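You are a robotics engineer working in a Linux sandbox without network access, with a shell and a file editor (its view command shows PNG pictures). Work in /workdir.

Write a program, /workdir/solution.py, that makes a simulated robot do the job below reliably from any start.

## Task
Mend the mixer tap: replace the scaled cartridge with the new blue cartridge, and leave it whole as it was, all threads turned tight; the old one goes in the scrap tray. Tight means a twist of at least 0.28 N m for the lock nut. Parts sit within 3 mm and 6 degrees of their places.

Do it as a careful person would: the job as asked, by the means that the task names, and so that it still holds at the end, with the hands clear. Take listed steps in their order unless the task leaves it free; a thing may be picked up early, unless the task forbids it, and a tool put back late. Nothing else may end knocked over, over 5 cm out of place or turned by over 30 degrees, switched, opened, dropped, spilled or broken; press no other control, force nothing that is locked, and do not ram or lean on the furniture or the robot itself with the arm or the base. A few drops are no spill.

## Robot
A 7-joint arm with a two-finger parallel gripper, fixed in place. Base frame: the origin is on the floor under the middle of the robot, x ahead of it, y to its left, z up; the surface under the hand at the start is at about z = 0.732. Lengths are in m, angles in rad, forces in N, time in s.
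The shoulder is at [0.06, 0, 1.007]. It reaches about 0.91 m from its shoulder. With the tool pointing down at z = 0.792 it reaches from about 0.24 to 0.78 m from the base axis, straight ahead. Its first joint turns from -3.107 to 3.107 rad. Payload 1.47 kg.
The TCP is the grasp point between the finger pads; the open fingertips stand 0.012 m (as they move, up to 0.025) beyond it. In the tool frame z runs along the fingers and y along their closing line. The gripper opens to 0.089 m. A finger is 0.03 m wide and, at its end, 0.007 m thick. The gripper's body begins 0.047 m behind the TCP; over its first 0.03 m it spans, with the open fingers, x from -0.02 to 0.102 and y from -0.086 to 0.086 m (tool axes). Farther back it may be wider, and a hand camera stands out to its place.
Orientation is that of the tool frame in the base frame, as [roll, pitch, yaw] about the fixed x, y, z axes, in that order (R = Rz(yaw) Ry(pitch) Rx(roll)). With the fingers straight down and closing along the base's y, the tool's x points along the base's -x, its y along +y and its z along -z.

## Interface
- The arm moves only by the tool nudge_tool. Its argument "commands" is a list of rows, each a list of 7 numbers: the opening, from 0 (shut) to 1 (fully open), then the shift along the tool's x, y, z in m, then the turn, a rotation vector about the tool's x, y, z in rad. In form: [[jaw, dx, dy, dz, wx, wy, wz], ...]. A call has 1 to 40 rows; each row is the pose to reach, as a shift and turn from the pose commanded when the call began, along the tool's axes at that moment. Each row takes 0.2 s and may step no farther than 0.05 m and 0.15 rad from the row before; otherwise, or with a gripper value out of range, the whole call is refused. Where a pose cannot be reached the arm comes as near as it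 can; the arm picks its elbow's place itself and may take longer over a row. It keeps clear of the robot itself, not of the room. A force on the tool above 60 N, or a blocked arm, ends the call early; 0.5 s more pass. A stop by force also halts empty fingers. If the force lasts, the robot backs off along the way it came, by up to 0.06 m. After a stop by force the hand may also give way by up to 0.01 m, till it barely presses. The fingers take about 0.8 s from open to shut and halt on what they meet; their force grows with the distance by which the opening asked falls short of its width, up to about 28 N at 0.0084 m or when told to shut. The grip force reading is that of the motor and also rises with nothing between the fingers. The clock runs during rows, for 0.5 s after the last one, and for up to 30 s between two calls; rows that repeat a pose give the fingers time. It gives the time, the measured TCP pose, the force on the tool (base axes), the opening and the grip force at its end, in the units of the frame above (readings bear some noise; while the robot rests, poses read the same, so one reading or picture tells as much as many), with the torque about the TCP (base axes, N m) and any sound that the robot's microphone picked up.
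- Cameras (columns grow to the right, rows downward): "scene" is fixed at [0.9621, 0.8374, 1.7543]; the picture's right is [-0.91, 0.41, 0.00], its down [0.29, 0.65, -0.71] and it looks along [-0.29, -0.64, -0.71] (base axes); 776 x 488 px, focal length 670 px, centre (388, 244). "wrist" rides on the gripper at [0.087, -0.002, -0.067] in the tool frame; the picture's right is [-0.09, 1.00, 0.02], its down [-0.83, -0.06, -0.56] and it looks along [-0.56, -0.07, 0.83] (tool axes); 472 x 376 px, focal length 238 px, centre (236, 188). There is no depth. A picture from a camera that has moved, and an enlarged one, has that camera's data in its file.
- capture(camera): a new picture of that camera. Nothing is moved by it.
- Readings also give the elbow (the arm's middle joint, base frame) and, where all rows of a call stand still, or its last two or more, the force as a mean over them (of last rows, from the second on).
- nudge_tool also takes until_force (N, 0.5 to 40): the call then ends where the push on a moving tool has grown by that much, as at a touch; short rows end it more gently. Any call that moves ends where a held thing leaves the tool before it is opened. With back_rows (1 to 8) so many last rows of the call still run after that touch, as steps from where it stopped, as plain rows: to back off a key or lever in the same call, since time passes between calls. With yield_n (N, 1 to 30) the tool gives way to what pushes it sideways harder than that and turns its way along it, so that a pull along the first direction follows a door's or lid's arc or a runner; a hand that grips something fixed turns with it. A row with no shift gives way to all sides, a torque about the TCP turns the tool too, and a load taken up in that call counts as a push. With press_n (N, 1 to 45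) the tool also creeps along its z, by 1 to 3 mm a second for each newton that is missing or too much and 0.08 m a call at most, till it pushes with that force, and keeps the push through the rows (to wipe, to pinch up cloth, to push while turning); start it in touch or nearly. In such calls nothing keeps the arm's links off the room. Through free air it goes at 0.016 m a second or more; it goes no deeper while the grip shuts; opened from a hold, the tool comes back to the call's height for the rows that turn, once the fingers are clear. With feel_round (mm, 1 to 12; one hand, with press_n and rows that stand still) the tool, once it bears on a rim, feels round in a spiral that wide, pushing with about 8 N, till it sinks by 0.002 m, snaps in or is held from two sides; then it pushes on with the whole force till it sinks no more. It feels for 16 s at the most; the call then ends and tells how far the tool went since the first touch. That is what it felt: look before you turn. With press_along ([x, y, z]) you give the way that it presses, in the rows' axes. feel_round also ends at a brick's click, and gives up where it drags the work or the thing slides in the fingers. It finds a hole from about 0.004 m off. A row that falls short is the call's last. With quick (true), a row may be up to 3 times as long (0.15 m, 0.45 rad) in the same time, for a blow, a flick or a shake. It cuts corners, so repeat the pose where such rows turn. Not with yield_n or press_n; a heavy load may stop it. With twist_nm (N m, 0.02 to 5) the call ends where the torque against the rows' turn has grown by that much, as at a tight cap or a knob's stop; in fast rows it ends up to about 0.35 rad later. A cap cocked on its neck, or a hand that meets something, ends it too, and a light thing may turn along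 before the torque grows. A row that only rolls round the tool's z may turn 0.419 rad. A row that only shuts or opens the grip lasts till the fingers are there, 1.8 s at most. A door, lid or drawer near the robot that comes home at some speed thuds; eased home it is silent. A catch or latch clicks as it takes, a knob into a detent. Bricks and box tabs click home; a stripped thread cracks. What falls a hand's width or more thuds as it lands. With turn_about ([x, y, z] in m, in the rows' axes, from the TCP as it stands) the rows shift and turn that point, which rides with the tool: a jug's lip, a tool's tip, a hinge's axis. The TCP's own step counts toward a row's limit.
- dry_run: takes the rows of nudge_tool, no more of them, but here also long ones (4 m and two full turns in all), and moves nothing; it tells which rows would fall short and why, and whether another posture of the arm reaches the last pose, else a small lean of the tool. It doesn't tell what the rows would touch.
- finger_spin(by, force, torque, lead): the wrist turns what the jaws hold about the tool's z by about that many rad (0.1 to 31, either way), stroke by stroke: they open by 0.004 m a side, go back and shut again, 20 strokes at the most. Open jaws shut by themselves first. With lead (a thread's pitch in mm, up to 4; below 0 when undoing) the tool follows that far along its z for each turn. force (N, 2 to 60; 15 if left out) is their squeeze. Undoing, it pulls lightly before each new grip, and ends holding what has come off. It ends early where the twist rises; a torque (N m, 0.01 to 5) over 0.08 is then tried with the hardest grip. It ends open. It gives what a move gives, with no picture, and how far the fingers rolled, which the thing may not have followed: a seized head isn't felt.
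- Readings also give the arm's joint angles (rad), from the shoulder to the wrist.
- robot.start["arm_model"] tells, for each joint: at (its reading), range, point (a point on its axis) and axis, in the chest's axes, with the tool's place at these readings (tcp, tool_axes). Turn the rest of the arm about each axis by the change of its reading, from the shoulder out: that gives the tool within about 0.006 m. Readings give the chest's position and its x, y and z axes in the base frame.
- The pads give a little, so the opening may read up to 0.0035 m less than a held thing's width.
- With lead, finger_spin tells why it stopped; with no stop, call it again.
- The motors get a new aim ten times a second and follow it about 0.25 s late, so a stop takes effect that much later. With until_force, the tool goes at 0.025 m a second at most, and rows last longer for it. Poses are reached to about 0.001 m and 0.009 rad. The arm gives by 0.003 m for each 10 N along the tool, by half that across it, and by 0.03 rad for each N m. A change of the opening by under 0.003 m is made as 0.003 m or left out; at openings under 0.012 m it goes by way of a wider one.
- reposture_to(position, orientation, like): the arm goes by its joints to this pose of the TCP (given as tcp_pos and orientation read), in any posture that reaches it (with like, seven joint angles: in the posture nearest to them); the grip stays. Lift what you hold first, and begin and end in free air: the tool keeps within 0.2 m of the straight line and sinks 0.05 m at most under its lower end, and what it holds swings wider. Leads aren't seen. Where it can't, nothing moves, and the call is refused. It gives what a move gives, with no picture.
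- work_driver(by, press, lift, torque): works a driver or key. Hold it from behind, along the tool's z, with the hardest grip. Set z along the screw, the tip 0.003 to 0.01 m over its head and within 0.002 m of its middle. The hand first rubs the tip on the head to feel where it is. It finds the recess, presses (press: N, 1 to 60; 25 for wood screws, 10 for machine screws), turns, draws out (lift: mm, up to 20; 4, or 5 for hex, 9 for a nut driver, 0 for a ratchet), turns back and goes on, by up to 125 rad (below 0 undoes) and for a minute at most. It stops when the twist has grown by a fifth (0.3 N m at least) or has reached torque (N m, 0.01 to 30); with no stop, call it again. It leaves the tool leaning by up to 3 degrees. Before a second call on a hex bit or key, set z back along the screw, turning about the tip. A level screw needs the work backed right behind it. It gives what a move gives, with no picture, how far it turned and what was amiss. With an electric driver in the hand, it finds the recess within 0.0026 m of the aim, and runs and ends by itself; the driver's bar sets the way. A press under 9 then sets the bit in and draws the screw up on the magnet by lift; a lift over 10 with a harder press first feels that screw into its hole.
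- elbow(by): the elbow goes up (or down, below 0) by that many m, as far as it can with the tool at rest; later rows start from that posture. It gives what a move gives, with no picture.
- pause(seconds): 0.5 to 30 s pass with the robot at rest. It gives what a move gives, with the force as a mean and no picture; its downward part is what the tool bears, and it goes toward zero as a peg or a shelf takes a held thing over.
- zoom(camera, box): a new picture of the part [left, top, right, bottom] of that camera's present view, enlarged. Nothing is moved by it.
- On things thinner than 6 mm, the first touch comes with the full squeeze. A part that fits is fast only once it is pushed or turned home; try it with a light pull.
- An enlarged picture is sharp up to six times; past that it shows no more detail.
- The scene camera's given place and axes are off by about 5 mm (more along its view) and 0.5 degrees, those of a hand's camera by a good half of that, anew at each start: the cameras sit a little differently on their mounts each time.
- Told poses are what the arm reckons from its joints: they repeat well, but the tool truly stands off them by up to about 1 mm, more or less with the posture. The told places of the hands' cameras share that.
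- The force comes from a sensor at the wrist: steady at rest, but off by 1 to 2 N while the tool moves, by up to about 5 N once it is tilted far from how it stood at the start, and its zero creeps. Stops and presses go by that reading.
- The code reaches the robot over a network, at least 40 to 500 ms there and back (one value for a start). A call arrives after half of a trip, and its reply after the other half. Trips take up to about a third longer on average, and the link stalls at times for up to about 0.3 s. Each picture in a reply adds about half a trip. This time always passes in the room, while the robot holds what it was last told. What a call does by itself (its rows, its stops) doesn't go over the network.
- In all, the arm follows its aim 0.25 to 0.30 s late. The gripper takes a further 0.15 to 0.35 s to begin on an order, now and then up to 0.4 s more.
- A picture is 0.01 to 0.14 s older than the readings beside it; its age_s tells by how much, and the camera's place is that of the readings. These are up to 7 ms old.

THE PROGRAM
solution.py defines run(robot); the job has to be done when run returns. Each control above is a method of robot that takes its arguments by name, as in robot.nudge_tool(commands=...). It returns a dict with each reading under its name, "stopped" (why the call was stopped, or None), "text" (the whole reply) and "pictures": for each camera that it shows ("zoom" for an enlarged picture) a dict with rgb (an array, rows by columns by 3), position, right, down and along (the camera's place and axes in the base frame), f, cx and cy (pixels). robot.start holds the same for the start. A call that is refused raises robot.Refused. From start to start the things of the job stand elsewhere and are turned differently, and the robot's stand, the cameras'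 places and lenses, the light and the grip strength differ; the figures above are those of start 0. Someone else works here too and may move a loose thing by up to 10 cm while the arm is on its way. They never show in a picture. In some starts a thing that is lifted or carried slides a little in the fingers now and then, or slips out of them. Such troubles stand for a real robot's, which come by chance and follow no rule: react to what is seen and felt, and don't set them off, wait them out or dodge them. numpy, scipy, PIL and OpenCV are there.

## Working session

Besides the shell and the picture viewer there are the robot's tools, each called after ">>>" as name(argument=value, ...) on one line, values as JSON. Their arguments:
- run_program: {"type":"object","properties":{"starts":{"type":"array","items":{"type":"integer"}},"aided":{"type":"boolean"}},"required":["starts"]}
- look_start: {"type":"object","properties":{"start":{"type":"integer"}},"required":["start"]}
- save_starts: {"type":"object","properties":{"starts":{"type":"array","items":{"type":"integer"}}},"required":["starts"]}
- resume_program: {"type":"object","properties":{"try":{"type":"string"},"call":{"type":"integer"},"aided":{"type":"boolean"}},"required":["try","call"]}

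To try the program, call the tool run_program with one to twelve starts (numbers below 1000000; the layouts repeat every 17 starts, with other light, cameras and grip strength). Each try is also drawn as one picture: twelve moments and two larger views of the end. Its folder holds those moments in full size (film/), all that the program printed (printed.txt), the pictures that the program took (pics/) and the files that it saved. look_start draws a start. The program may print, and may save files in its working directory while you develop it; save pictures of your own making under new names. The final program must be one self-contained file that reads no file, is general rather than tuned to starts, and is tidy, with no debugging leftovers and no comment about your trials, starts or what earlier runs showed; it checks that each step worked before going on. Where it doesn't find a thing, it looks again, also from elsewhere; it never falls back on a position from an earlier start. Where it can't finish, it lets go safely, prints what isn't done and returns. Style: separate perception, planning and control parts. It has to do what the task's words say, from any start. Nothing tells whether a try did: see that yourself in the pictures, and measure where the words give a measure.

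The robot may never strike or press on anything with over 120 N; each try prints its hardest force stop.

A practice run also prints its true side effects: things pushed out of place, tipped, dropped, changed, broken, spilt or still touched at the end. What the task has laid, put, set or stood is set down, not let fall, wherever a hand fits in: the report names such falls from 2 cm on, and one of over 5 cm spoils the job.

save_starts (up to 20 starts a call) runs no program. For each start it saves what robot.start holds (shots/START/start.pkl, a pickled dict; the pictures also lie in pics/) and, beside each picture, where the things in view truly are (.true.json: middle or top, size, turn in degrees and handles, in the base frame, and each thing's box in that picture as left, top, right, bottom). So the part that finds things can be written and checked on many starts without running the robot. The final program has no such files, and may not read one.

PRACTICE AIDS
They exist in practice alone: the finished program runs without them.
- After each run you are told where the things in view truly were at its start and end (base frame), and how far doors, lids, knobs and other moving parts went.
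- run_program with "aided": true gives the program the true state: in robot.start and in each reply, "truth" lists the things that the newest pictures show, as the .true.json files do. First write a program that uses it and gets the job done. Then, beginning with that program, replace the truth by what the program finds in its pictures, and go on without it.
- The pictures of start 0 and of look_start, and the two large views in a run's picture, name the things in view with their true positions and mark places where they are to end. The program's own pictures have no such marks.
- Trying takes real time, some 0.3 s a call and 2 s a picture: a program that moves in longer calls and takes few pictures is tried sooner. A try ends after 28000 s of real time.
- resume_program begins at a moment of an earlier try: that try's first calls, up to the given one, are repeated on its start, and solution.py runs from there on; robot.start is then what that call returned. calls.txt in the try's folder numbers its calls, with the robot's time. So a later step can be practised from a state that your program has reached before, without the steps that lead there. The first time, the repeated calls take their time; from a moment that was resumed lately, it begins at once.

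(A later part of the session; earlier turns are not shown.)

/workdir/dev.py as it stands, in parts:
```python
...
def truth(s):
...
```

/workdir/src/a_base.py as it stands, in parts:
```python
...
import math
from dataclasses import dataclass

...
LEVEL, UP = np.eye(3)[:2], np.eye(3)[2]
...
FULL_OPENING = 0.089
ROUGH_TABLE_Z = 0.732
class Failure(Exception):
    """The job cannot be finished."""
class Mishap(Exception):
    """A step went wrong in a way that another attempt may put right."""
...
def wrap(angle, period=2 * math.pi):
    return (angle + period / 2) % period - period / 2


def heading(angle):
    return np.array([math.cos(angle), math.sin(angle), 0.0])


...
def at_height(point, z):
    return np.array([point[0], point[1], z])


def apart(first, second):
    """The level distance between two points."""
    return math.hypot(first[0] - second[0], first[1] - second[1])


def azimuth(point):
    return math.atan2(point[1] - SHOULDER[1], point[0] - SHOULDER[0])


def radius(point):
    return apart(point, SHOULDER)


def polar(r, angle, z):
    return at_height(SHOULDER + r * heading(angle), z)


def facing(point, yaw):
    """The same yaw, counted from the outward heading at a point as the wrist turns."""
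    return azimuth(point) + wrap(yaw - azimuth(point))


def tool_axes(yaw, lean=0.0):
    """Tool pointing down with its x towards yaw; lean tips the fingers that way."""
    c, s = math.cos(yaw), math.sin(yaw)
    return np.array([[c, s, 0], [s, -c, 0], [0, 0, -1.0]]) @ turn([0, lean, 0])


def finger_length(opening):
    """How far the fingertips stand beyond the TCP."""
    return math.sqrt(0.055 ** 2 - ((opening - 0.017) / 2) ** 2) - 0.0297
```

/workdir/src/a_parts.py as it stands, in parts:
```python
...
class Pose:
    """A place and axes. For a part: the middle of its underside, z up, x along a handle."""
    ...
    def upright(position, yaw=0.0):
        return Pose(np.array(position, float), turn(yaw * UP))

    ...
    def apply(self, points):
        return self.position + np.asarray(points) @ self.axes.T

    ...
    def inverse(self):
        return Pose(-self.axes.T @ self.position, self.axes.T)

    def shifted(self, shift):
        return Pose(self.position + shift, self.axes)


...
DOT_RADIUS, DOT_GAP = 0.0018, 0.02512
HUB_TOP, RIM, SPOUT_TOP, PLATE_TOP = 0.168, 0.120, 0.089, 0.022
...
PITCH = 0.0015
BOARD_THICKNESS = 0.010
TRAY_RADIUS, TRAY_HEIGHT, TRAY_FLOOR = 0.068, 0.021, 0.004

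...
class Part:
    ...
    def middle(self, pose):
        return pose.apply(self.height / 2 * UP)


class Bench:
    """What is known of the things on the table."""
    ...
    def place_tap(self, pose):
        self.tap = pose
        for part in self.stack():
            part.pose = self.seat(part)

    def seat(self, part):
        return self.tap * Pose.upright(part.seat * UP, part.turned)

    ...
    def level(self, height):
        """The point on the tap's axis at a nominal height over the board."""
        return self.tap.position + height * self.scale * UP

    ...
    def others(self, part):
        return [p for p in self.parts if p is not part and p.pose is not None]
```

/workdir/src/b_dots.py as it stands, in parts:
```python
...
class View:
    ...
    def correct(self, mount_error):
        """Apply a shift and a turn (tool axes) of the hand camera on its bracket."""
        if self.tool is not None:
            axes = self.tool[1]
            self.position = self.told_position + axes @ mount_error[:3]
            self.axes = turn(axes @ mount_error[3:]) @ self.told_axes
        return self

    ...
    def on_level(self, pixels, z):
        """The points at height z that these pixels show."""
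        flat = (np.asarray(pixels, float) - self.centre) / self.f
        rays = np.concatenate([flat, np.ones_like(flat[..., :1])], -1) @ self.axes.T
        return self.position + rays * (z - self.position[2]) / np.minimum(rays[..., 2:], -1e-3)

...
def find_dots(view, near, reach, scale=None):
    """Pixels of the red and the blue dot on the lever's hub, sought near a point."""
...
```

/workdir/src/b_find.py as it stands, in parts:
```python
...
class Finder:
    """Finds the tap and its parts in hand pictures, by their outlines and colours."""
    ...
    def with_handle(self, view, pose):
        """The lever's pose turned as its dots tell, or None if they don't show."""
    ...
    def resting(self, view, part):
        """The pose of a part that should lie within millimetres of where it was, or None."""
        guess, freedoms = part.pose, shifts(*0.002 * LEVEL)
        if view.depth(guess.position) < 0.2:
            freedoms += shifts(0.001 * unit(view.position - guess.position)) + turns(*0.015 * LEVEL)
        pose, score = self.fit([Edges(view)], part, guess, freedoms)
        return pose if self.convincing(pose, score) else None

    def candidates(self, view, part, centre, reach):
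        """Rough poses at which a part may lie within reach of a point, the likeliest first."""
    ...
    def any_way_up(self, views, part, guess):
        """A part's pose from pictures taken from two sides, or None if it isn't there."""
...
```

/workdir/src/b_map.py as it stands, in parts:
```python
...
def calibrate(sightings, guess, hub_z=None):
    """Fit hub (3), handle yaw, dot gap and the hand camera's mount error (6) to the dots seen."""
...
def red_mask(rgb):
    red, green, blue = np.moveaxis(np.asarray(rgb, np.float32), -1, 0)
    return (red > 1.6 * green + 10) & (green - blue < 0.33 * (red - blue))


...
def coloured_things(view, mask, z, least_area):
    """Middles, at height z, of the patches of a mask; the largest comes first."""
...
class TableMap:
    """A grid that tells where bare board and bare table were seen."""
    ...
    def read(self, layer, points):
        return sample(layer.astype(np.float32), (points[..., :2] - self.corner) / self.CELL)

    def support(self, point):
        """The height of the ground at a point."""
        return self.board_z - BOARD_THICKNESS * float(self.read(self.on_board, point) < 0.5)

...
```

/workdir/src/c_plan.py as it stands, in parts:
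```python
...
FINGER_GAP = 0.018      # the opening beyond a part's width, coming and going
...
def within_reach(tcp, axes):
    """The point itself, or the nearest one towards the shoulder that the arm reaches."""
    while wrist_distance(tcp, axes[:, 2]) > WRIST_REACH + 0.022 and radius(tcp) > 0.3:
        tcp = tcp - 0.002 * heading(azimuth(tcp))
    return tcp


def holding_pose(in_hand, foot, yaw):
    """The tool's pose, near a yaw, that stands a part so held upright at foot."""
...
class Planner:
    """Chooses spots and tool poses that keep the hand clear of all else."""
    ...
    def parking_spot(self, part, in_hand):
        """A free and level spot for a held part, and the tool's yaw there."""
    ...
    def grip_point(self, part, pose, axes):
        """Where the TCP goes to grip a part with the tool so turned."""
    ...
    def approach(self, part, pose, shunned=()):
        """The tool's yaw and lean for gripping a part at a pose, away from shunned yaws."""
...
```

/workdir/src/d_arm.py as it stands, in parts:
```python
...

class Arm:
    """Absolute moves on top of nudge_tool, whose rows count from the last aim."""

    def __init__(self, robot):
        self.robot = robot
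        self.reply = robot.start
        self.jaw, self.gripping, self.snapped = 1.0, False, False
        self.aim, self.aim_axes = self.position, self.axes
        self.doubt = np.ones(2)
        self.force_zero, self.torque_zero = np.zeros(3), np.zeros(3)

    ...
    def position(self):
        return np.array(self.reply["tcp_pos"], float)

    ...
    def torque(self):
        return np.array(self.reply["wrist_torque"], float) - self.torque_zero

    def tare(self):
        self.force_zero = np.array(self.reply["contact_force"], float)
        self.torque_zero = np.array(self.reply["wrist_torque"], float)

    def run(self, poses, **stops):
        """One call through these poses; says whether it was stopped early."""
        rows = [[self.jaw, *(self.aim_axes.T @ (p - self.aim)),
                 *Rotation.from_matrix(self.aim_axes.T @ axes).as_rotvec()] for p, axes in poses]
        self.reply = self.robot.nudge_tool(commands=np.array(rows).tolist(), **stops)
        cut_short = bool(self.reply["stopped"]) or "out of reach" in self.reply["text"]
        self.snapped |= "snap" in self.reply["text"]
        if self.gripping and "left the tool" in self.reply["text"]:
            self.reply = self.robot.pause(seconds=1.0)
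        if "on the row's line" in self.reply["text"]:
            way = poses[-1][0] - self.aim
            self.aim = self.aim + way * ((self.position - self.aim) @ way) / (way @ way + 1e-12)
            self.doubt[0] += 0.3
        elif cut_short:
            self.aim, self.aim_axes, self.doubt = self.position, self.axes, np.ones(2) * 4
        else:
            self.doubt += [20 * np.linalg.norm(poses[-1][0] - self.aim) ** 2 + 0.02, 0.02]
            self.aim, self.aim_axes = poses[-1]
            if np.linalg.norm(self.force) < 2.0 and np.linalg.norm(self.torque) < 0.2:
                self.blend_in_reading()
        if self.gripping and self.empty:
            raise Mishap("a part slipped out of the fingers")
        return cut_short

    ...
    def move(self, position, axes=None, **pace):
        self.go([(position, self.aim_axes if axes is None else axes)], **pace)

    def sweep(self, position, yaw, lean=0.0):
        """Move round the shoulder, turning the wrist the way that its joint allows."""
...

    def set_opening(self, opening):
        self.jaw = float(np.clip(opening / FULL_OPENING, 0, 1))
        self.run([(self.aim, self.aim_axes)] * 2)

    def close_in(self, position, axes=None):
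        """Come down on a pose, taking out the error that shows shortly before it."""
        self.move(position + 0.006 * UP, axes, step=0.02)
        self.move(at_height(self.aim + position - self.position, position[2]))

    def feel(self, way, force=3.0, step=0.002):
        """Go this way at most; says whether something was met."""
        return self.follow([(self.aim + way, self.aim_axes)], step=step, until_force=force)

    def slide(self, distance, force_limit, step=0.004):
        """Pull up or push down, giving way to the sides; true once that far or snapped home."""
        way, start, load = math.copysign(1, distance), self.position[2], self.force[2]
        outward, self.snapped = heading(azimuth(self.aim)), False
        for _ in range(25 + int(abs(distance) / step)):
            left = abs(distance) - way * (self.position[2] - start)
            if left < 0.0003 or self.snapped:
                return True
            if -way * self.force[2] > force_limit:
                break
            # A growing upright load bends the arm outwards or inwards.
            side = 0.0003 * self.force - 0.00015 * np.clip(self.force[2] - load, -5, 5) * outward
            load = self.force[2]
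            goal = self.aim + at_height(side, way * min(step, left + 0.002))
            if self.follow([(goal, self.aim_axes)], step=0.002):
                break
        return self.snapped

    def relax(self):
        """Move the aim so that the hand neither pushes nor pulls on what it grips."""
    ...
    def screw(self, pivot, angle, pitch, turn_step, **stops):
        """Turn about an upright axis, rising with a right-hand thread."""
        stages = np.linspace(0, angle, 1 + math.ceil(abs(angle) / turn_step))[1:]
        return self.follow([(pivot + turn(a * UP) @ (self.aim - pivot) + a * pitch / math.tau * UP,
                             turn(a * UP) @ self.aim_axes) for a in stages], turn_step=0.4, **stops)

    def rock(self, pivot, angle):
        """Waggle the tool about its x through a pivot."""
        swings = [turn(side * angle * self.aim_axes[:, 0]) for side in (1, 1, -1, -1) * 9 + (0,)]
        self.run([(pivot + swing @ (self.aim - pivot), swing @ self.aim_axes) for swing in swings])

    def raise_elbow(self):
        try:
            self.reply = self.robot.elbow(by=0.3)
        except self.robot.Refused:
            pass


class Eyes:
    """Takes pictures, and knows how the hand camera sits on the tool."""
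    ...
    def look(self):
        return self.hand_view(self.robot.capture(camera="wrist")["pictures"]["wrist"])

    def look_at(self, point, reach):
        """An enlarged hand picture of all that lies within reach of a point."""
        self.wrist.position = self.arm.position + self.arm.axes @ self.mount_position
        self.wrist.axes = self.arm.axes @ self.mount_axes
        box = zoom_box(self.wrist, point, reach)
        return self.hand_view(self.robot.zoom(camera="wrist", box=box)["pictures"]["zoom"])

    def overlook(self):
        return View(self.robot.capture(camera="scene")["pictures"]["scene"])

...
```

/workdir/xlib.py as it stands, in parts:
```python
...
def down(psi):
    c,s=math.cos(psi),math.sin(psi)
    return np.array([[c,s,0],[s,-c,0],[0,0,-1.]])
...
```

```bash
cd /workdir && python3 - <<'E'
s=open('src/d_arm.py').read()
s=s.replace("self.jaw, self.gripping, self.snapped = 1.0, False, False","self.jaw, self.gripping, self.snaps = 1.0, False, 0")
s=s.replace('self.snapped |= "snap"','self.snaps += "snap"')
s=s.replace("outward, self.snapped = heading(azimuth(self.aim)), False","outward, snaps = heading(azimuth(self.aim)), self.snaps")
s=s.replace("or self.snapped:","or self.snaps > snaps:").replace("return self.snapped","return self.snaps > snaps")
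s=s.replace('''    def set_opening(''','''    def rise(self, z, **pace):
        if self.aim[2] < z - 0.002:
            self.move(within_reach(at_height(self.aim, z), self.aim_axes), **pace)

    def set_opening(''')
open('src/d_arm.py','w').write(s)
E
cat > src/d_hand.py <<'E'


class Hand:
    """The gripper with what it holds, and its ways over the bench."""

    def __init__(self, arm, bench):
        self.arm, self.bench = arm, bench
        self.held, self.in_hand = None, None

    @property
    def held_pose(self):
        return self.arm.pose * self.in_hand

    def clear_height(self):
        """A height of the TCP at which the hand and its load pass over the tap and its parts."""
        tops = [part.pose.apply(part.height * UP)[2] for part in self.bench.others(None)]
        hang = 0.026 if self.held is None else max(0.026, self.in_hand.position[2])
        return max(self.bench.level(RIM)[2], *tops) + hang + 0.022

    def travel(self, point, yaw, lean=0.0):
        """Up, round the shoulder on the outer of the two radii, and over a point."""
        arm, z = self.arm, self.clear_height()
        arm.rise(z)
        if radius(point) < radius(arm.aim) - 0.07:
            arm.sweep(polar(radius(arm.aim), azimuth(point), z), yaw, lean)
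        elif radius(point) > radius(arm.aim) + 0.07:
            arm.sweep(polar(radius(point), azimuth(arm.aim), z), arm.yaw, arm.lean)
        arm.sweep(at_height(point, z), yaw, lean)

    def grip(self, part):
        arm = self.arm
        arm.tare()
        arm.set_opening(0)
        if not part.grip_width - 0.006 < arm.opening < 2 * part.radius + 0.003:
            arm.set_opening(2 * part.radius + FINGER_GAP)
            part.astray = not part.seated
            raise Mishap(f"the {part.name} was not gripped")
        in_hand = arm.pose.inverse() * part.pose
        off_middle = in_hand.apply((part.grip_height + 0.008) * UP)[1]
        self.held, self.in_hand = part, in_hand.shifted([0, -off_middle, 0])
        part.pose, part.seated, arm.gripping = None, False, True

    def release(self):
        """Open the fingers and note where the part stays; a lost one has to be looked for."""
        arm, part, pose = self.arm, self.held, self.held_pose
        self.held, arm.gripping = None, False
        if arm.empty:
            part.pose = Pose(at_height(pose.position, self.bench.tap.position[2]), pose.axes)
            part.astray = True
        else:
            part.pose = pose
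            part.seated = np.linalg.norm(pose.position - self.bench.seat(part).position) < 0.003
        arm.set_opening(2 * part.radius + FINGER_GAP)
E
cat > src/e_scout.py <<'E'


# ----------------------------------------------------------------------------
# Control: moving the camera to find things
# ----------------------------------------------------------------------------

SURVEY_Z = 1.07


def lookouts(point):
    """Places to look at, with the wrist's turn: a point from two sides, then all round it."""
    around = [(point + 0.17 * heading(azimuth(point) + k * math.tau / 6), 0.0) for k in range(6)]
    return [(point, 0.0), (point, 2.2)] + around


class Scout:
    """Looks for things and keeps the bench's record of them up to date."""

    def __init__(self, arm, eyes):
        self.arm, self.eyes = arm, eyes
        self.bench = self.hand = self.finder = None

    def look_down_on(self, point, offset, reach):
        """An enlarged picture from high over a point."""
        place = point + 0.04 * heading(azimuth(point) + offset)
        self.arm.rise(SURVEY_Z)
        self.arm.sweep(polar(np.clip(radius(place), 0.42, 0.62), azimuth(place), SURVEY_Z),
                       azimuth(place) + offset, 0.25)
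        return self.eyes.look_at(point, reach)

    def find_board(self):
        board = find_board(self.eyes.scene) or find_board(self.eyes.overlook())
        for angle in (0.4, 0.9, -0.1, -0.6, 1.4):
            if board is not None:
                return board
            board = find_board(self.look_down_on(polar(0.6, angle, ROUGH_TABLE_Z), 0.0, 1.0))
        raise Failure("the work board was not found")

    def survey(self, board):
        """Wide pictures of the board and the table on both sides of it."""
        views = []
        self.arm.rise(SURVEY_Z)
        for offset in (-0.5, 0.5, 0.0):
            angle = azimuth(board.position) + offset
            reach = min(radius(board.position) - 0.06 - 0.1 * abs(offset), 0.62)
            self.arm.sweep(polar(reach, angle, SURVEY_Z), angle, 0.45)
            views.append(self.eyes.look())
        self.arm.raise_elbow()
        return views

    def first_sighting(self, board):
        """A picture that shows the dots on the lever, their pixels, and the hub's rough height."""
        hub = board.position - 0.035 * heading(azimuth(board.position)) + HUB_TOP * UP
        for near, offset in lookouts(hub):
            view = self.look_down_on(near, offset, 0.1)
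            dots = find_dots(view, near, 0.13)
            if dots is not None:
                return view, dots, hub[2]
        raise Failure("the tap's lever was not found")

    def measure_tap(self, board):
        """The tap's pose and scale, by the lever's dots seen from all sides and a touch."""
        arm, eyes = self.arm, self.eyes
        view, dots, hub_z = self.first_sighting(board)
        red, blue = view.on_level(dots, hub_z)
        fit = np.r_[(red + blue) / 2, math.atan2(*(red - blue)[1::-1]) + math.pi / 2,
                    DOT_GAP, np.zeros(6)]
        sightings = [(view, dots)]
        places = ((-1.5, 0.085, 0), (-1.5, 0.035, 0), (0, 0.035, 0), (2.7, 0.035, 0),
                  (1.5, 0.07, 0.06), (1.5, 0.035, 0), (0.7, 0.05, 0.03), (-0.7, 0.05, 0.03),
                  (-2.3, 0.05, 0.03))
        for offset, above, back in places:
            yaw = azimuth(fit) + offset
            arm.sweep(fit[:3] + (above if len(sightings) > 1 else 0.085) * UP - back * heading(yaw), yaw)
            view = eyes.look_at(fit[:3], 0.035)
            dots = find_dots(view, fit[:3], 0.04)
            if dots is not None:
                sightings.append((view, dots))
                fit = calibrate(sightings, fit)
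                eyes.mount_error = fit[5:]
            if len(sightings) == 7:
                break
        if len(sightings) < 4:
            raise Mishap("the dots on the lever did not show from enough sides")
        hub_z = arm.touch(fit[:3] + 0.008 * UP, 0.0, 0.02)
        fit = calibrate(sightings, fit, hub_z)
        eyes.mount_error, scale = fit[5:], fit[4] / DOT_GAP
        return Pose.upright(at_height(fit, hub_z - HUB_TOP * scale), fit[3]), scale

    def explore(self):
        """Find and measure the tap, the tray and the new cartridge."""
        board = self.find_board()
        views = self.survey(board)
        tap, scale = self.measure_tap(board)
        board.position[2] = tap.position[2]
        views = [view.correct(self.eyes.mount_error) for view in views]
        self.bench = bench = Bench(tap, scale, TableMap(views, board))
        self.hand, self.finder = Hand(self.arm, bench), Finder(bench)
        self.track_tap()
        bench.lever.turned = wrap(tap.yaw - bench.tap.yaw)

        def roughly(mask, height, least_area):
            places = [place for view in views[::-1] + [self.eyes.scene] for place in
                      coloured_things(view, mask(view.rgb), tap.position[2] + height, least_area)
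                      if 0.08 < apart(place, tap.position) < 0.5]
            return at_height((places + [board.position])[0], tap.position[2])

        bench.tray = roughly(red_mask, 0.015, TRAY_AREA)
        bench.new.pose = Pose.upright(roughly(blue_mask, 0.035, 0.0005))
        self.find_tray()
        self.find(bench.new)

    def track_tap(self, yaw=None, lean=0.0):
        """Measure where the tap stands now, with the camera right over it."""
        bench, hand = self.bench, self.hand
        for attempt in range(3):
            way = facing(bench.tap.position, bench.tap.yaw - 0.7 * attempt) if yaw is None else yaw
            aside = 0.05 * (hand.held is bench.lever) + 0.015 * attempt
            hand.travel(bench.tap.position - 0.052 * heading(way) + aside * heading(way - math.pi / 2),
                        way, lean)
            view = self.eyes.look_at(bench.level(0.135), 0.048)
            pose = self.finder.tap(view, 0.012)
            if pose is not None:
                bench.place_tap(pose)
                return view
            pose = self.finder.tap(self.look_down_on(bench.level(RIM), attempt, 0.13), 0.12)
            bench.place_tap(pose or bench.tap)
        raise Mishap("the tap was not found again")

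    def see_tray(self, view):
        """Update the tray's place from a picture; says whether it shows there."""
        bench = self.bench
        places = coloured_things(view, red_mask(view.rgb), bench.tray[2] + 0.011, TRAY_AREA)
        if places:
            bench.tray = at_height(places[0], bench.ground.support(places[0]) + TRAY_FLOOR)
        return bool(places)

    def find_tray(self):
        for near, offset in lookouts(self.bench.tray):
            if not self.see_tray(self.look_down_on(near, offset, 0.19)):
                continue
            if (apart(self.bench.tray, near) < 0.04
                    or self.see_tray(self.look_down_on(self.bench.tray, 0.0, 0.19))):
                return
        raise Failure("the scrap tray was not found")

    def find(self, part):
        """Search for a part that fell or was moved, and measure it from two sides."""
        self.arm.set_opening(FULL_OPENING)
        for near, offset in lookouts(part.pose.position):
            view = self.look_down_on(near + 0.03 * UP, offset, 0.14)
            for guess in self.finder.candidates(view, part, near, 0.125)[:3]:
                views = [self.look_down_on(part.middle(guess), side, 0.055) for side in (-1.2, 1.2)]
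                pose = self.finder.any_way_up(views, part, guess)
                if pose is not None:
                    part.pose, part.astray = pose, False
                    return
        raise Failure(f"the {part.name} was not found")

    def check_place(self, part):
        """Measure a lying part afresh; says whether it is still about where it was."""
        view = self.eyes.look_at(part.middle(part.pose), 0.03 + part.height / 2.5)
        pose = self.finder.resting(view, part)
        part.pose, part.astray = pose or part.pose, pose is None
        return pose is not None

    def check_hold(self):
        """Measure how the held part sits in the fingers; says whether it could be seen."""
        hand, part = self.hand, self.hand.held
        view = self.eyes.look_at(part.middle(hand.held_pose), 0.03 + part.height / 3)
        in_hand = self.finder.in_hand(view, part, hand.in_hand)
        hand.in_hand = in_hand or hand.in_hand
        return in_hand is not None
E
cat > src/e_job.py <<'E'


# ----------------------------------------------------------------------------
# Control: handling the parts
# ----------------------------------------------------------------------------

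STROKE = math.radians(300)      # of the wrist, on the lock nut
LIGHT_PULL = 6.5                # N; well under what lifts the tap
TIGHT_TWIST, LEAST_TWIST = 0.48, 0.36
ATTEMPTS = 8


class Fitter:
    """Takes parts off the tap or the table, and puts them where they belong."""

    def __init__(self, scout):
        self.scout, self.arm, self.hand, self.bench = scout, scout.arm, scout.hand, scout.bench
        self.planner = Planner(self.bench)
        self.shunned = []

    def transfer(self, part, deliver):
        """Take a part from wherever it is and deliver it, starting over after a mishap."""
        self.shunned = []
        for attempts_left in reversed(range(ATTEMPTS)):
            try:
                if self.hand.held is None:
                    self.take(part)
                return deliver()
            except Mishap:
                if not attempts_left:
                    raise
                self.back_out()

    def back_out(self):
        """Get the hand into free air, leaving behind a part that is caught in the tap."""
        arm, hand = self.arm, self.hand
        try:
            if hand.held is not None and not arm.empty:
                pose = hand.held_pose
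                if self.bench.on_tap(pose) and self.height_over(hand.held.entry) < -0.008:
                    arm.relax()
                    hand.release()
            arm.move(arm.position + 0.01 * UP, step=0.006)
            arm.rise(hand.clear_height(), step=0.012)
        except Mishap:
            pass
        if hand.held is not None and arm.empty:
            hand.release()

    def height_over(self, level):
        """How far the held part's foot is over a height that counts from the board."""
        return self.hand.held_pose.position[2] - self.bench.tap.position[2] - level

    def tap_yaw(self):
        return facing(self.bench.tap.position, self.bench.tap.yaw)

    # Taking a part

    def take(self, part):
        arm, hand, bench = self.arm, self.hand, self.bench
        if part.seated:
            self.reach_into_tap(part)
        else:
            self.reach_for(part)
        on_tap = bench.on_tap(part.pose)
        hand.grip(part)
        if on_tap:
            arm.relax()
            if part is bench.nut:
                self.unscrew_nut()
            self.draw_off()
        else:
            arm.slide(0.008, LIGHT_PULL)
        if arm.force[2] < -5:
            arm.relax()
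            hand.release()
            raise Mishap(f"the {part.name} did not come free")
        arm.rise(hand.clear_height(), step=0.02)
        self.scout.check_hold()

    def reach_into_tap(self, part):
        """Put the open fingers round a part that sits in its place."""
        self.scout.track_tap()
        yaw = azimuth(part.pose.position) - STROKE / 2 if part is self.bench.nut else self.tap_yaw()
        goal = self.planner.grip_point(part, part.pose, tool_axes(yaw))
        self.hand.travel(goal, yaw)
        self.arm.set_opening(part.grip_width + FINGER_GAP)
        self.arm.close_in(goal)

    def reach_for(self, part):
        """Put the open fingers round a loose part, making sure of it on the way down."""
        arm = self.arm
        if part.astray:
            self.scout.find(part)
        yaw, lean = self.planner.approach(part, part.pose, self.shunned)
        axes = tool_axes(yaw, lean)

        def goal():
            if not self.scout.check_place(part):
                raise Mishap(f"the {part.name} is not where it was")
            return self.planner.grip_point(part, part.pose, axes)

        self.shunned.append(yaw)
        self.hand.travel(self.planner.grip_point(part, part.pose, axes), yaw, lean)
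        arm.set_opening(part.grip_width + FINGER_GAP)
        arm.close_in(goal() + (part.height - part.grip_height + 0.012) * UP, axes)
        arm.tare()
        arm.feel(goal() - arm.position, force=4, step=0.004)
        if np.linalg.norm(goal() - arm.position) > 0.0045:
            raise Mishap(f"the fingers did not get round the {part.name}")
        self.shunned.pop()

    def draw_off(self):
        """Pull the held part off the tap; wiggle it where a plain pull would lift the tap."""
        arm, hand, part = self.arm, self.hand, self.hand.held
        if part in (self.bench.lever, self.bench.dome):
            arm.slide(0.003, 30)
        stuck, side = 0, 1
        while stuck < 7:
            self.scout.check_hold()
            height = self.height_over(part.entry)
            if height > 0 or arm.slide(-height, LIGHT_PULL, step=0.0025):
                arm.relax()
                return
            if hand.in_hand.position[2] > part.grip_height + 0.034:
                self.regrip_lower()
                continue
            if stuck % 3 == 2 or part is self.bench.lever:
                arm.rock(arm.aim - 0.05 * UP, 0.025)
            else:
                side = 1 if arm.yaw < self.tap_yaw() - 0.2 else -1
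                arm.screw(arm.aim, 0.45 * side, 0.0, 0.1)
            self.scout.check_hold()
            stuck = stuck + 1 if self.height_over(part.entry) < height + 0.0008 else 0
        raise Mishap(f"the {part.name} did not come off")

    def regrip_lower(self):
        arm, part = self.arm, self.hand.held
        arm.relax()
        self.hand.release()
        arm.close_in(self.planner.grip_point(part, part.pose, arm.aim_axes))
        self.hand.grip(part)
        arm.relax()

    def unscrew_nut(self):
        arm, axis = self.arm, self.bench.tap.position
        for _ in range(9):
            if arm.slide(0.004, 3.5):
                return
            arm.relax()
            if arm.yaw > azimuth(axis):
                self.regrip_nut(azimuth(axis) - STROKE / 2)
            arm.screw(axis, 0.4, PITCH, 0.05)
            arm.screw(axis, azimuth(axis) + STROKE / 2 - arm.yaw, PITCH, 0.3)
            arm.relax()
        raise Mishap("the lock nut did not come off")

    def regrip_nut(self, yaw):
        """Let go of the nut in its thread, turn the wrist back and grip it again."""
        arm, bench = self.arm, self.bench
        goal = self.planner.grip_point(bench.nut, bench.seat(bench.nut), tool_axes(yaw)) + 0.0015 * UP
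        self.hand.release()
        arm.move(goal + 0.006 * UP, tool_axes(arm.yaw))
        arm.screw(goal, yaw - arm.yaw, 0.0, 0.39)
        arm.close_in(goal, tool_axes(yaw))
        foot = np.clip(bench.nut.pose.position[2], bench.seat(bench.nut).position[2], bench.level(RIM)[2])
        bench.nut.pose = Pose.upright(at_height(goal, foot))
        self.hand.grip(bench.nut)
        arm.relax()

    # Setting a part down

    def bring(self, foot, yaw):
        """Bring the held part down to hang upright at foot, allowing for slides on the way."""
        arm, hand = self.arm, self.hand
        tool = holding_pose(hand.in_hand, foot, yaw())
        hand.travel(tool.position, yaw(), math.asin(tool.axes[2, 0]))
        seen = self.scout.check_hold()
        for _ in range(4):
            tool, before = holding_pose(hand.in_hand, foot, yaw()), hand.in_hand
            arm.move(within_reach(at_height(tool.position, arm.aim[2]), tool.axes), tool.axes)
            arm.close_in(tool.position)
            seen = self.scout.check_hold() or seen
            if (np.linalg.norm(hand.in_hand.position - before.position) < 0.001
                    and np.linalg.norm(hand.in_hand.axes[:, 2] - before.axes[:, 2]) < 0.02):
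                break
        arm.tare()
        return seen

    def set_down(self, spot, yaw):
        arm, part = self.arm, self.hand.held
        self.bring(spot + 0.01 * UP, lambda: yaw)
        if not arm.feel(-0.028 * UP):
            raise Mishap(f"the {part.name} found no ground")
        self.hand.release()
        arm.move(arm.aim + (part.height - part.grip_height + 0.02) * UP, step=0.015)
        if not self.scout.check_place(part):
            self.scout.find(part)

    def park(self):
        self.set_down(*self.planner.parking_spot(self.hand.held, self.hand.in_hand))

    def scrap(self):
        bench = self.bench
        self.hold_well(0.2)
        self.scout.find_tray()
        yaw, _ = self.planner.approach(bench.old, Pose.upright(bench.tray))
        self.set_down(bench.tray, yaw)
        if not self.scrapped():
            raise Mishap("the old cartridge is not in the tray")

    def scrapped(self):
        """Look whether the old cartridge is in the tray."""
        old = self.bench.old
        self.scout.find_tray()
        if not self.scout.check_place(old):
            self.scout.find(old)
        return apart(old.middle(old.pose), self.bench.tray) < 0.028

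    # Putting a part into the tap

    def hold_well(self, most_askew):
        """Where the part sits askew or far out in the fingers, set it down and take it anew."""
        in_hand, part = self.hand.in_hand, self.hand.held
        gripped = in_hand.apply(part.grip_height * UP)
        if (math.pi - in_hand.tilt > most_askew or abs(gripped[0]) > 0.009
                or gripped[2] > finger_length(part.grip_width) + 0.007):
            self.park()
            self.take(part)

    def enter(self, yaw, deep_enough, most_askew):
        """Lower the held part into the tap till it bears; where it catches, try round about."""
        arm, bench, part = self.arm, self.bench, self.hand.held
        self.hold_well(most_askew)
        self.scout.track_tap(None if part is bench.nut else yaw(), arm.lean)
        if not self.bring(bench.tap.position + part.entry * UP, yaw):
            self.park()
            raise Mishap(f"the {part.name} could not be made out in the hand")
        if math.pi - self.hand.in_hand.tilt > most_askew + 0.02:
            raise Mishap(f"the {part.name} sits askew in the hand")
        start = arm.aim
        for k in range(7):
            if k:
                arm.move(at_height(arm.aim, start[2]), step=0.006)
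                arm.move(start + 0.0013 * heading(k * math.tau / 6))
            for _ in range(3):
                arm.feel((deep_enough - part.seat - 0.005 - self.height_over(part.seat)) * UP)
                if self.height_over(deep_enough) < 0:
                    return
                if not arm.slide(-0.002, 6, step=0.002):
                    break
        arm.move(at_height(arm.aim, start[2]), step=0.006)
        raise Mishap(f"the {part.name} did not go into its place")

    def feel_top(self, part, opening, above=0.006):
        """How much higher than in its place a part's top is felt."""
        top = self.bench.seat(part).apply(part.height * UP)
        return self.arm.touch(top + above * UP, opening, above + 0.006) - top[2]

    def press_home(self, part, opening, force):
        """Press on a part's top with the fingertips; gives how high it then stands."""
        arm = self.arm
        above = part.pose.position[2] - self.bench.seat(part).position[2] + 0.008
        high = self.feel_top(part, opening, above)
        arm.move(arm.aim - TOUCH_RETREAT * UP)
        arm.slide(-high - 0.004, force, step=0.003)
        arm.move(at_height(self.bench.tap.position, arm.position[2] + 0.008), step=0.008)
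        return self.feel_top(part, opening, max(high, 0) + 0.004)

    def leave_in_tap(self):
        """Let go of the part, and come upright over the tap."""
        self.arm.relax()
        self.scout.check_hold()
        self.hand.release()
        self.hand.travel(self.bench.tap.position, self.arm.yaw)

    def settle(self, part):
        part.seated, part.pose = True, self.bench.seat(part)

    def insert_cartridge(self):
        arm, bench, part = self.arm, self.bench, self.bench.new
        rim = RIM * bench.scale

        def yaw():
            return azimuth(bench.tap.position) if self.hand.in_hand.axes[0, 2] > 0.1 else self.tap_yaw()

        chosen = yaw()
        self.enter(lambda: chosen, rim - 0.002, 0.75)
        tips = arm.position[2] - finger_length(arm.opening) - 0.015 * abs(math.sin(arm.lean))
        arm.slide(bench.level(RIM)[2] + 0.004 - tips, 42)
        self.leave_in_tap()
        for force, limit in ((22, 0.0006), (42, 0.001), (42, 0.002)):
            if self.press_home(part, 0.0, force) < limit:
                return self.settle(part)
        part.astray = not part.seated
        raise Mishap("the new cartridge did not go home")

    def screw_on_nut(self):
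        arm, bench, nut = self.arm, self.bench, self.bench.nut
        self.enter(lambda: azimuth(bench.tap.position) + STROKE / 2, RIM * bench.scale + 0.003, 0.07)
        axis = bench.tap.position
        arm.move(arm.aim - 0.002 * UP)
        for stroke in range(7):
            if stroke:
                self.regrip_nut(azimuth(axis) + STROKE / 2)
            if arm.screw(axis, -STROKE, PITCH, 0.25 if stroke < 2 else 0.08, twist_nm=0.25):
                break
        tight = self.tighten_nut()
        self.hand.release()
        arm.move(bench.level(0.145) + 0.025 * UP, tool_axes(arm.yaw))
        if not tight or self.feel_top(nut, 0.031 * bench.scale, 0.009) > 0.002:
            raise Mishap("the lock nut did not tighten")
        self.settle(nut)

    def tighten_nut(self):
        """Turn the nut on in small steps; says whether it bore the twist that makes it tight."""
        arm, axis, borne = self.arm, self.bench.tap.position, 0.0
        for attempt in range(3):
            if attempt or arm.yaw < azimuth(axis) - STROKE / 2 + 0.4:
                self.regrip_nut(azimuth(axis) + 0.17 * attempt)
            arm.relax()
            for _ in range(14):
                arm.screw(axis, -0.035, 0.0, 0.036)
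                borne = max(borne, arm.torque[2])
                if borne > TIGHT_TWIST:
                    return True
        return borne > LEAST_TWIST

    def push_on(self):
        """Push the dome or the lever on, turned as it was, till it snaps home."""
        arm, bench, part = self.arm, self.bench, self.hand.held

        def yaw():
            wanted = bench.seat(part).yaw + self.hand.in_hand.yaw
            return self.tap_yaw() if part is bench.dome else facing(bench.tap.position, wanted)

        snaps = arm.snaps
        self.enter(yaw, part.seat + 0.004, 0.14)
        if arm.snaps == snaps:
            arm.slide(-self.height_over(part.seat) - 0.002, 21, step=0.003)
        self.leave_in_tap()
        openings = (0.017, 0.021, 0.017) if part is bench.dome else (0.0, 0.0)
        high = self.feel_top(part, openings[1]) if arm.snaps > snaps else math.inf
        for opening in openings:
            if arm.snaps == snaps:
                high = self.press_home(part, opening, 42)
        if high > (0.0025 if arm.snaps > snaps else 0.0005):
            raise Mishap(f"the {part.name} did not snap home")
        self.settle(part)
        if part is bench.lever:
            pose = self.scout.finder.with_handle(self.scout.track_tap(), bench.seat(part))
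            if pose is not None and abs(wrap(pose.yaw - bench.seat(part).yaw)) > 0.07:
                raise Mishap("the lever sits turned")


# ----------------------------------------------------------------------------
# The job
# ----------------------------------------------------------------------------


class Job:
    def __init__(self, robot):
        self.arm = Arm(robot)
        self.scout = Scout(self.arm, Eyes(robot, self.arm))
        self.fitter = None
        self.troubles = (Failure, Mishap, robot.Refused)

    def get_ready(self):
        try:
            self.scout.explore()
        except Mishap:
            self.scout.explore()
        self.fitter = Fitter(self.scout)

    def steps(self):
        bench, fitter = self.scout.bench, self.fitter
        return [("take off the lever", bench.lever, fitter.park),
                ("take off the dome", bench.dome, fitter.park),
                ("unscrew the lock nut", bench.nut, fitter.park),
                ("put the old cartridge in the tray", bench.old, fitter.scrap),
                ("insert the new cartridge", bench.new, fitter.insert_cartridge),
                ("screw the lock nut tight", bench.nut, fitter.screw_on_nut),
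                ("push on the dome", bench.dome, fitter.push_on),
                ("push on the lever", bench.lever, fitter.push_on)]

    def withdraw(self):
        """Set down whatever is still held, and lift the open hand clear."""
        with suppress(*self.troubles):
            if self.arm.gripping:
                self.fitter.back_out()
            if self.arm.gripping:
                self.fitter.park()
        with suppress(*self.troubles):
            if self.arm.gripping:
                self.arm.feel(-0.3 * UP, step=0.005)
        with suppress(*self.troubles):
            if self.arm.gripping:
                self.scout.hand.release()
            self.arm.rise(SURVEY_Z)

    def run(self):
        left = [("mend the tap",)]
        try:
            self.get_ready()
            left = self.steps()
            while left:
                self.fitter.transfer(*left[0][1:])
                left.pop(0)
            left = self.steps()[3:4]
            if not self.fitter.scrapped():
                self.fitter.transfer(*left[0][1:])
            print("The tap is mended.")
        except self.troubles as trouble:
            print(f"Stopped: {trouble}. Not done: {'; '.join(step[0] for step in left)}.")
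        self.withdraw()
E
cat > src/z_run.py <<'E'


def run(robot):
    Job(robot).run()
E
python3 - <<'E'
s=open('/workdir/src/d_arm.py').read()
s=s.replace('''    def slide(self''','''    def touch(self, start, opening, depth):
        """The height at which the fingertips, coming down from start, meet something."""
        self.set_opening(opening)
        self.close_in(start + finger_length(opening) * UP)
        self.tare()
        if not self.feel(-depth * UP):
            raise Mishap("nothing was felt where a part should be")
        height = self.position[2] - finger_length(opening)
        self.move(self.aim + TOUCH_RETREAT * UP)
        return height

    def slide(self''').replace('''

class Arm:''','''
TOUCH_RETREAT = 0.012


class Arm:''',1)
open('/workdir/src/d_arm.py','w').write(s)
s=open('/workdir/src/a_base.py').read().replace('from dataclasses','from contextlib import suppress\nfrom dataclasses'); open('/workdir/src/a_base.py','w').write(s)
s=open('/workdir/src/a_parts.py').read().replace('TRAY_RADIUS, TRAY_HEIGHT, TRAY_FLOOR = 0.068, 0.021, 0.004','TRAY_RADIUS, TRAY_HEIGHT, TRAY_FLOOR, TRAY_AREA = 0.068, 0.021, 0.004, 0.004'); open('/workdir/src/a_parts.py','w').write(s)
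E
echo "a_base.py a_parts.py b_dots.py b_map.py b_fit.py b_find.py c_plan.py d_arm.py d_hand.py e_scout.py e_job.py" > src/order.txt
cat > src/x_dev.py <<'E'


import pickle, traceback, sys, copy
np.set_printoptions(precision=4,suppress=True,linewidth=200)
NAMES={'lever':'tap lever','dome':'cover dome','nut':'lock nut','old cartridge':'scaled cartridge','new cartridge':'blue cartridge'}
class Spy:
    def __init__(s,robot):
        s.r=robot; s.start=robot.start; s.Refused=robot.Refused; s.truth={}; s.log=open('log.txt','w'); s.n=0; s.rec=[]; s.states=[]; s.job=None
    def __getattr__(s,name):
        def call(**kw):
            rep=getattr(s.r,name)(**kw); s.n+=1
            for t in rep.get('truth') or []: s.truth.setdefault(t['name'],{}).update(t,n=s.n)
            f=sys._getframe(1); st=[]
            while f and f.f_code.co_name!='<module>':
                if f.f_code.co_name not in('run','follow','move','go','w'): st.append(f.f_code.co_name)
                f=f.f_back
            skip=('t','tcp_pos','orientation','contact_force','wrist_torque','grip_width','gripper_force','joint angles','elbow','chest position','chest axes',"joints allow a turn about the tool's z of",'truth','mean force','stops so far')
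            ex=' | '.join(l[:110] for l in rep['text'].split('\n') if l.split(':')[0] not in skip) if name not in('capture','zoom') else ''
            print(s.n,name[:5],'<'.join(st[:4]),'t',rep.get('t'),'p',rep.get('tcp_pos'),'F',rep.get('contact_force'),'T',rep.get('wrist_torque'),'w',rep.get('grip_width'),'e',(rep.get('elbow') or [0,0,0])[2],ex,file=s.log,flush=True)
            return rep
        return call
    def note(s,*a): print('#',s.n,*[x if isinstance(x,str) else np.round(x,4) for x in a],file=s.log,flush=True)
def plain(x):
    if isinstance(x,View): return ('View',dict(x.__dict__,rgb=cv2.imencode('.png',x.rgb)[1]))
    if isinstance(x,Pose): return ('Pose',x.position.copy(),x.axes.copy())
    if isinstance(x,Part): return ('Part',x.name)
    if isinstance(x,list): return [plain(y) for y in x]
    return x
def bench_state(b): return dict(tap=plain(b.tap),scale=b.scale,tray=b.tray,parts=[(plain(p.pose),p.seated,p.astray,p.turned) for p in b.parts])
def instrument(spy):
    def hook(cls,name,after,before=None):
        f=getattr(cls,name)
        def w(self,*a,**k):
            b=before(self,*a) if before else None
            r=f(self,*a,**k); after(self,r,b,*a); return r
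        setattr(cls,name,w)
    sc=[]
    global fit_pose
    fp=fit_pose
    def fit_pose(*a,**k):
        r=fp(*a,**k); sc.append(r[1]); return r
    def show(p): return 'None' if p is None else '%.1f %.1f %.1f tilt %.1f yaw %.1f'%(*p.position*1000,math.degrees(p.tilt),math.degrees(p.yaw))
    for name in('in_hand','resting','candidates','any_way_up','tap'):
        def after(self,r,b,*a,name=name):
            spy.rec.append(dict(n=spy.n,fn=name,args=[plain(x) for x in a],res=plain(r),bench=b))
            part=next((x for x in a if isinstance(x,Part)),None); t=spy.truth.get(NAMES[part.name]) if part else None; ex=''
            if t and t['n']==spy.n and name!='in_hand': ex='TRUE %s tilt %s'%(t['centre'],t['tilt'])
            spy.note(name,part.name if part else '',' ; '.join(map(show,r[:3])) if isinstance(r,list) else show(r),'sc',' '.join('%d'%(x*100) for x in (sorted(sc)[::-1][:4] if name!='tap' else (max(sc[:2]),max(sc[2:]+[0])))),ex); sc.clear()
        hook(Finder,name,after,lambda self,*a:bench_state(self.bench))
    hook(Fitter,'feel_top',lambda s,r,b,part,*a:spy.note('TOP',part.name,r*1000))
    hook(Fitter,'enter',lambda s,r,b,*a:spy.note('CONTACT',s.hand.held.name,(s.hand.held_pose.position-s.bench.seat(s.hand.held).position)*1000,math.degrees(s.hand.held_pose.tilt)))
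    hook(Fitter,'tighten_nut',lambda s,r,b:spy.note('TWIST',s.arm.torque[2]))
    hook(Planner,'approach',lambda s,r,b,part,pose,*a:spy.note('approach',part.name,np.degrees([r[0]-azimuth(pose.position),r[1]]).round()))
    def mis(s,*a):
        e=sys.exc_info()[1]; spy.note('MISHAP',str(e)); print(spy.n,'mishap:',e,s.hand.held.name if s.hand.held else '')
    def state(s,*a):
        spy.states.append(dict(n=spy.n,bench=bench_state(s.bench),held=plain(s.hand.held),in_hand=plain(s.hand.in_hand),arm={k:copy.deepcopy(v) for k,v in s.arm.__dict__.items() if k not in('robot','reply')},mount=s.scout.eyes.mount_error,mount0=(s.scout.eyes.mount_position,s.scout.eyes.mount_axes),step=spy.step)); spy.note('STATE',spy.step)
    hook(Fitter,'back_out',lambda s,*a:state(s),mis)
    def nxt(s,*a): spy.step+=1; state(s)
    spy.step=-1
    hook(Fitter,'transfer',lambda *a:0,nxt)
def finish(spy,job):
    f=job.fitter
    pickle.dump(dict(rec=spy.rec,states=spy.states,ground=job.scout.bench and job.scout.bench.ground.__dict__,plan=f and (f.planner.from_unknown,f.planner.from_step),pics=spy.start['pictures']),open('rec.pkl','wb'))
def run(robot):
    spy=Spy(robot); instrument(spy); job=Job(spy)
    try: job.run()
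    except Exception: print(traceback.format_exc()[-700:])
    finally: finish(spy,job)
E
./build.sh x_dev.py
```

```text
(no output)
```

>>> run_program(starts=[0,207], aided=true)

```text
start 0: the program ran to its end; ended at 552 s after 311 calls; force stops 0; side effects: none; picture: runs/030_start0/film.png
truly, at the start (base frame, m): blue cartridge middle [0.641, 0.292, 0.785], turned -80.0 degrees; cover dome middle [0.646, 0.092, 0.873], turned -165.0 degrees; tap lever middle [0.637, 0.126, 0.899], turned -165.0 degrees; scrap tray top [0.588, -0.082, 0.746], turned 64.0 degrees; mixer tap leaflet middle [0.377, 0.151, 0.865], turned 91.0 degrees
truly, at the end (base frame, m): blue cartridge middle [0.642, 0.292, 0.785], turned -80.0 degrees; lock nut middle [0.731, 0.012, 0.752], turned 98.0 degrees; cover dome middle [0.719, -0.061, 0.753], turned 85.0 degrees; tap lever middle [0.586, 0.366, 0.755], turned 102.0 degrees; scaled cartridge middle [0.6, -0.082, 0.788], turned 81.0 degrees; scrap tray top [0.588, -0.082, 0.746], turned 64.0 degrees; mixer tap middle [0.638, 0.124, 0.802], turned -165.0 degrees; green work board middle [0.647, 0.132, 0.737], turned 89.0 degrees; mixer tap leaflet middle [0.377, 0.151, 0.865], turned 91.0 degrees
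240 mishap: the fingers did not get round the new cartridge 
250 mishap: the fingers did not get round the new cartridge 
260 mishap: the fingers did not get round the new cartridge 
270 mishap: the fingers did not get round the new cartridge 
280 mishap: the fingers did not get round the new cartridge 
290 mishap: the fingers did not get round the new cartridge 
300 mishap: the fingers did not get round the new cartridge 
Stopped: the fingers did not get round the new cartridge. Not done: insert the new cartridge; screw the lock nut tight; push on the dome; push on the lever.

start 207: the program ran to its end; ended at 722 s after 542 calls; force stops 0; side effects: none; picture: runs/030_start207/film.png
truly, at the start (base frame, m): blue cartridge middle [0.601, 0.42, 0.78], turned 77.0 degrees; cover dome middle [0.592, 0.123, 0.868], turned 175.0 degrees; tap lever middle [0.595, 0.158, 0.894], turned 175.0 degrees; scrap tray top [0.625, -0.054, 0.741], turned -34.0 degrees; mixer tap leaflet middle [0.366, 0.104, 0.86], turned 102.0 degrees; mixer tap middle [0.595, 0.156, 0.797], turned 175.0 degrees; scrap tray middle [0.625, -0.054, 0.748], turned -34.0 degrees; green work board middle [0.627, 0.166, 0.732], turned 103.0 degrees
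truly, at the end (base frame, m): cover dome middle [0.591, 0.123, 0.868], turned 160.0 degrees; tap lever middle [0.603, 0.156, 0.894], turned 160.0 degrees; scaled cartridge middle [0.637, -0.052, 0.784], turned 85.0 degrees; scrap tray top [0.625, -0.054, 0.741], turned -34.0 degrees; scrap tray middle [0.625, -0.054, 0.748], turned -34.0 degrees; mixer tap middle [0.602, 0.154, 0.797], turned 160.0 degrees; green work board middle [0.628, 0.166, 0.732], turned 103.0 degrees; mixer tap leaflet middle [0.366, 0.104, 0.86], turned 102.0 degrees
The tap is mended.
```

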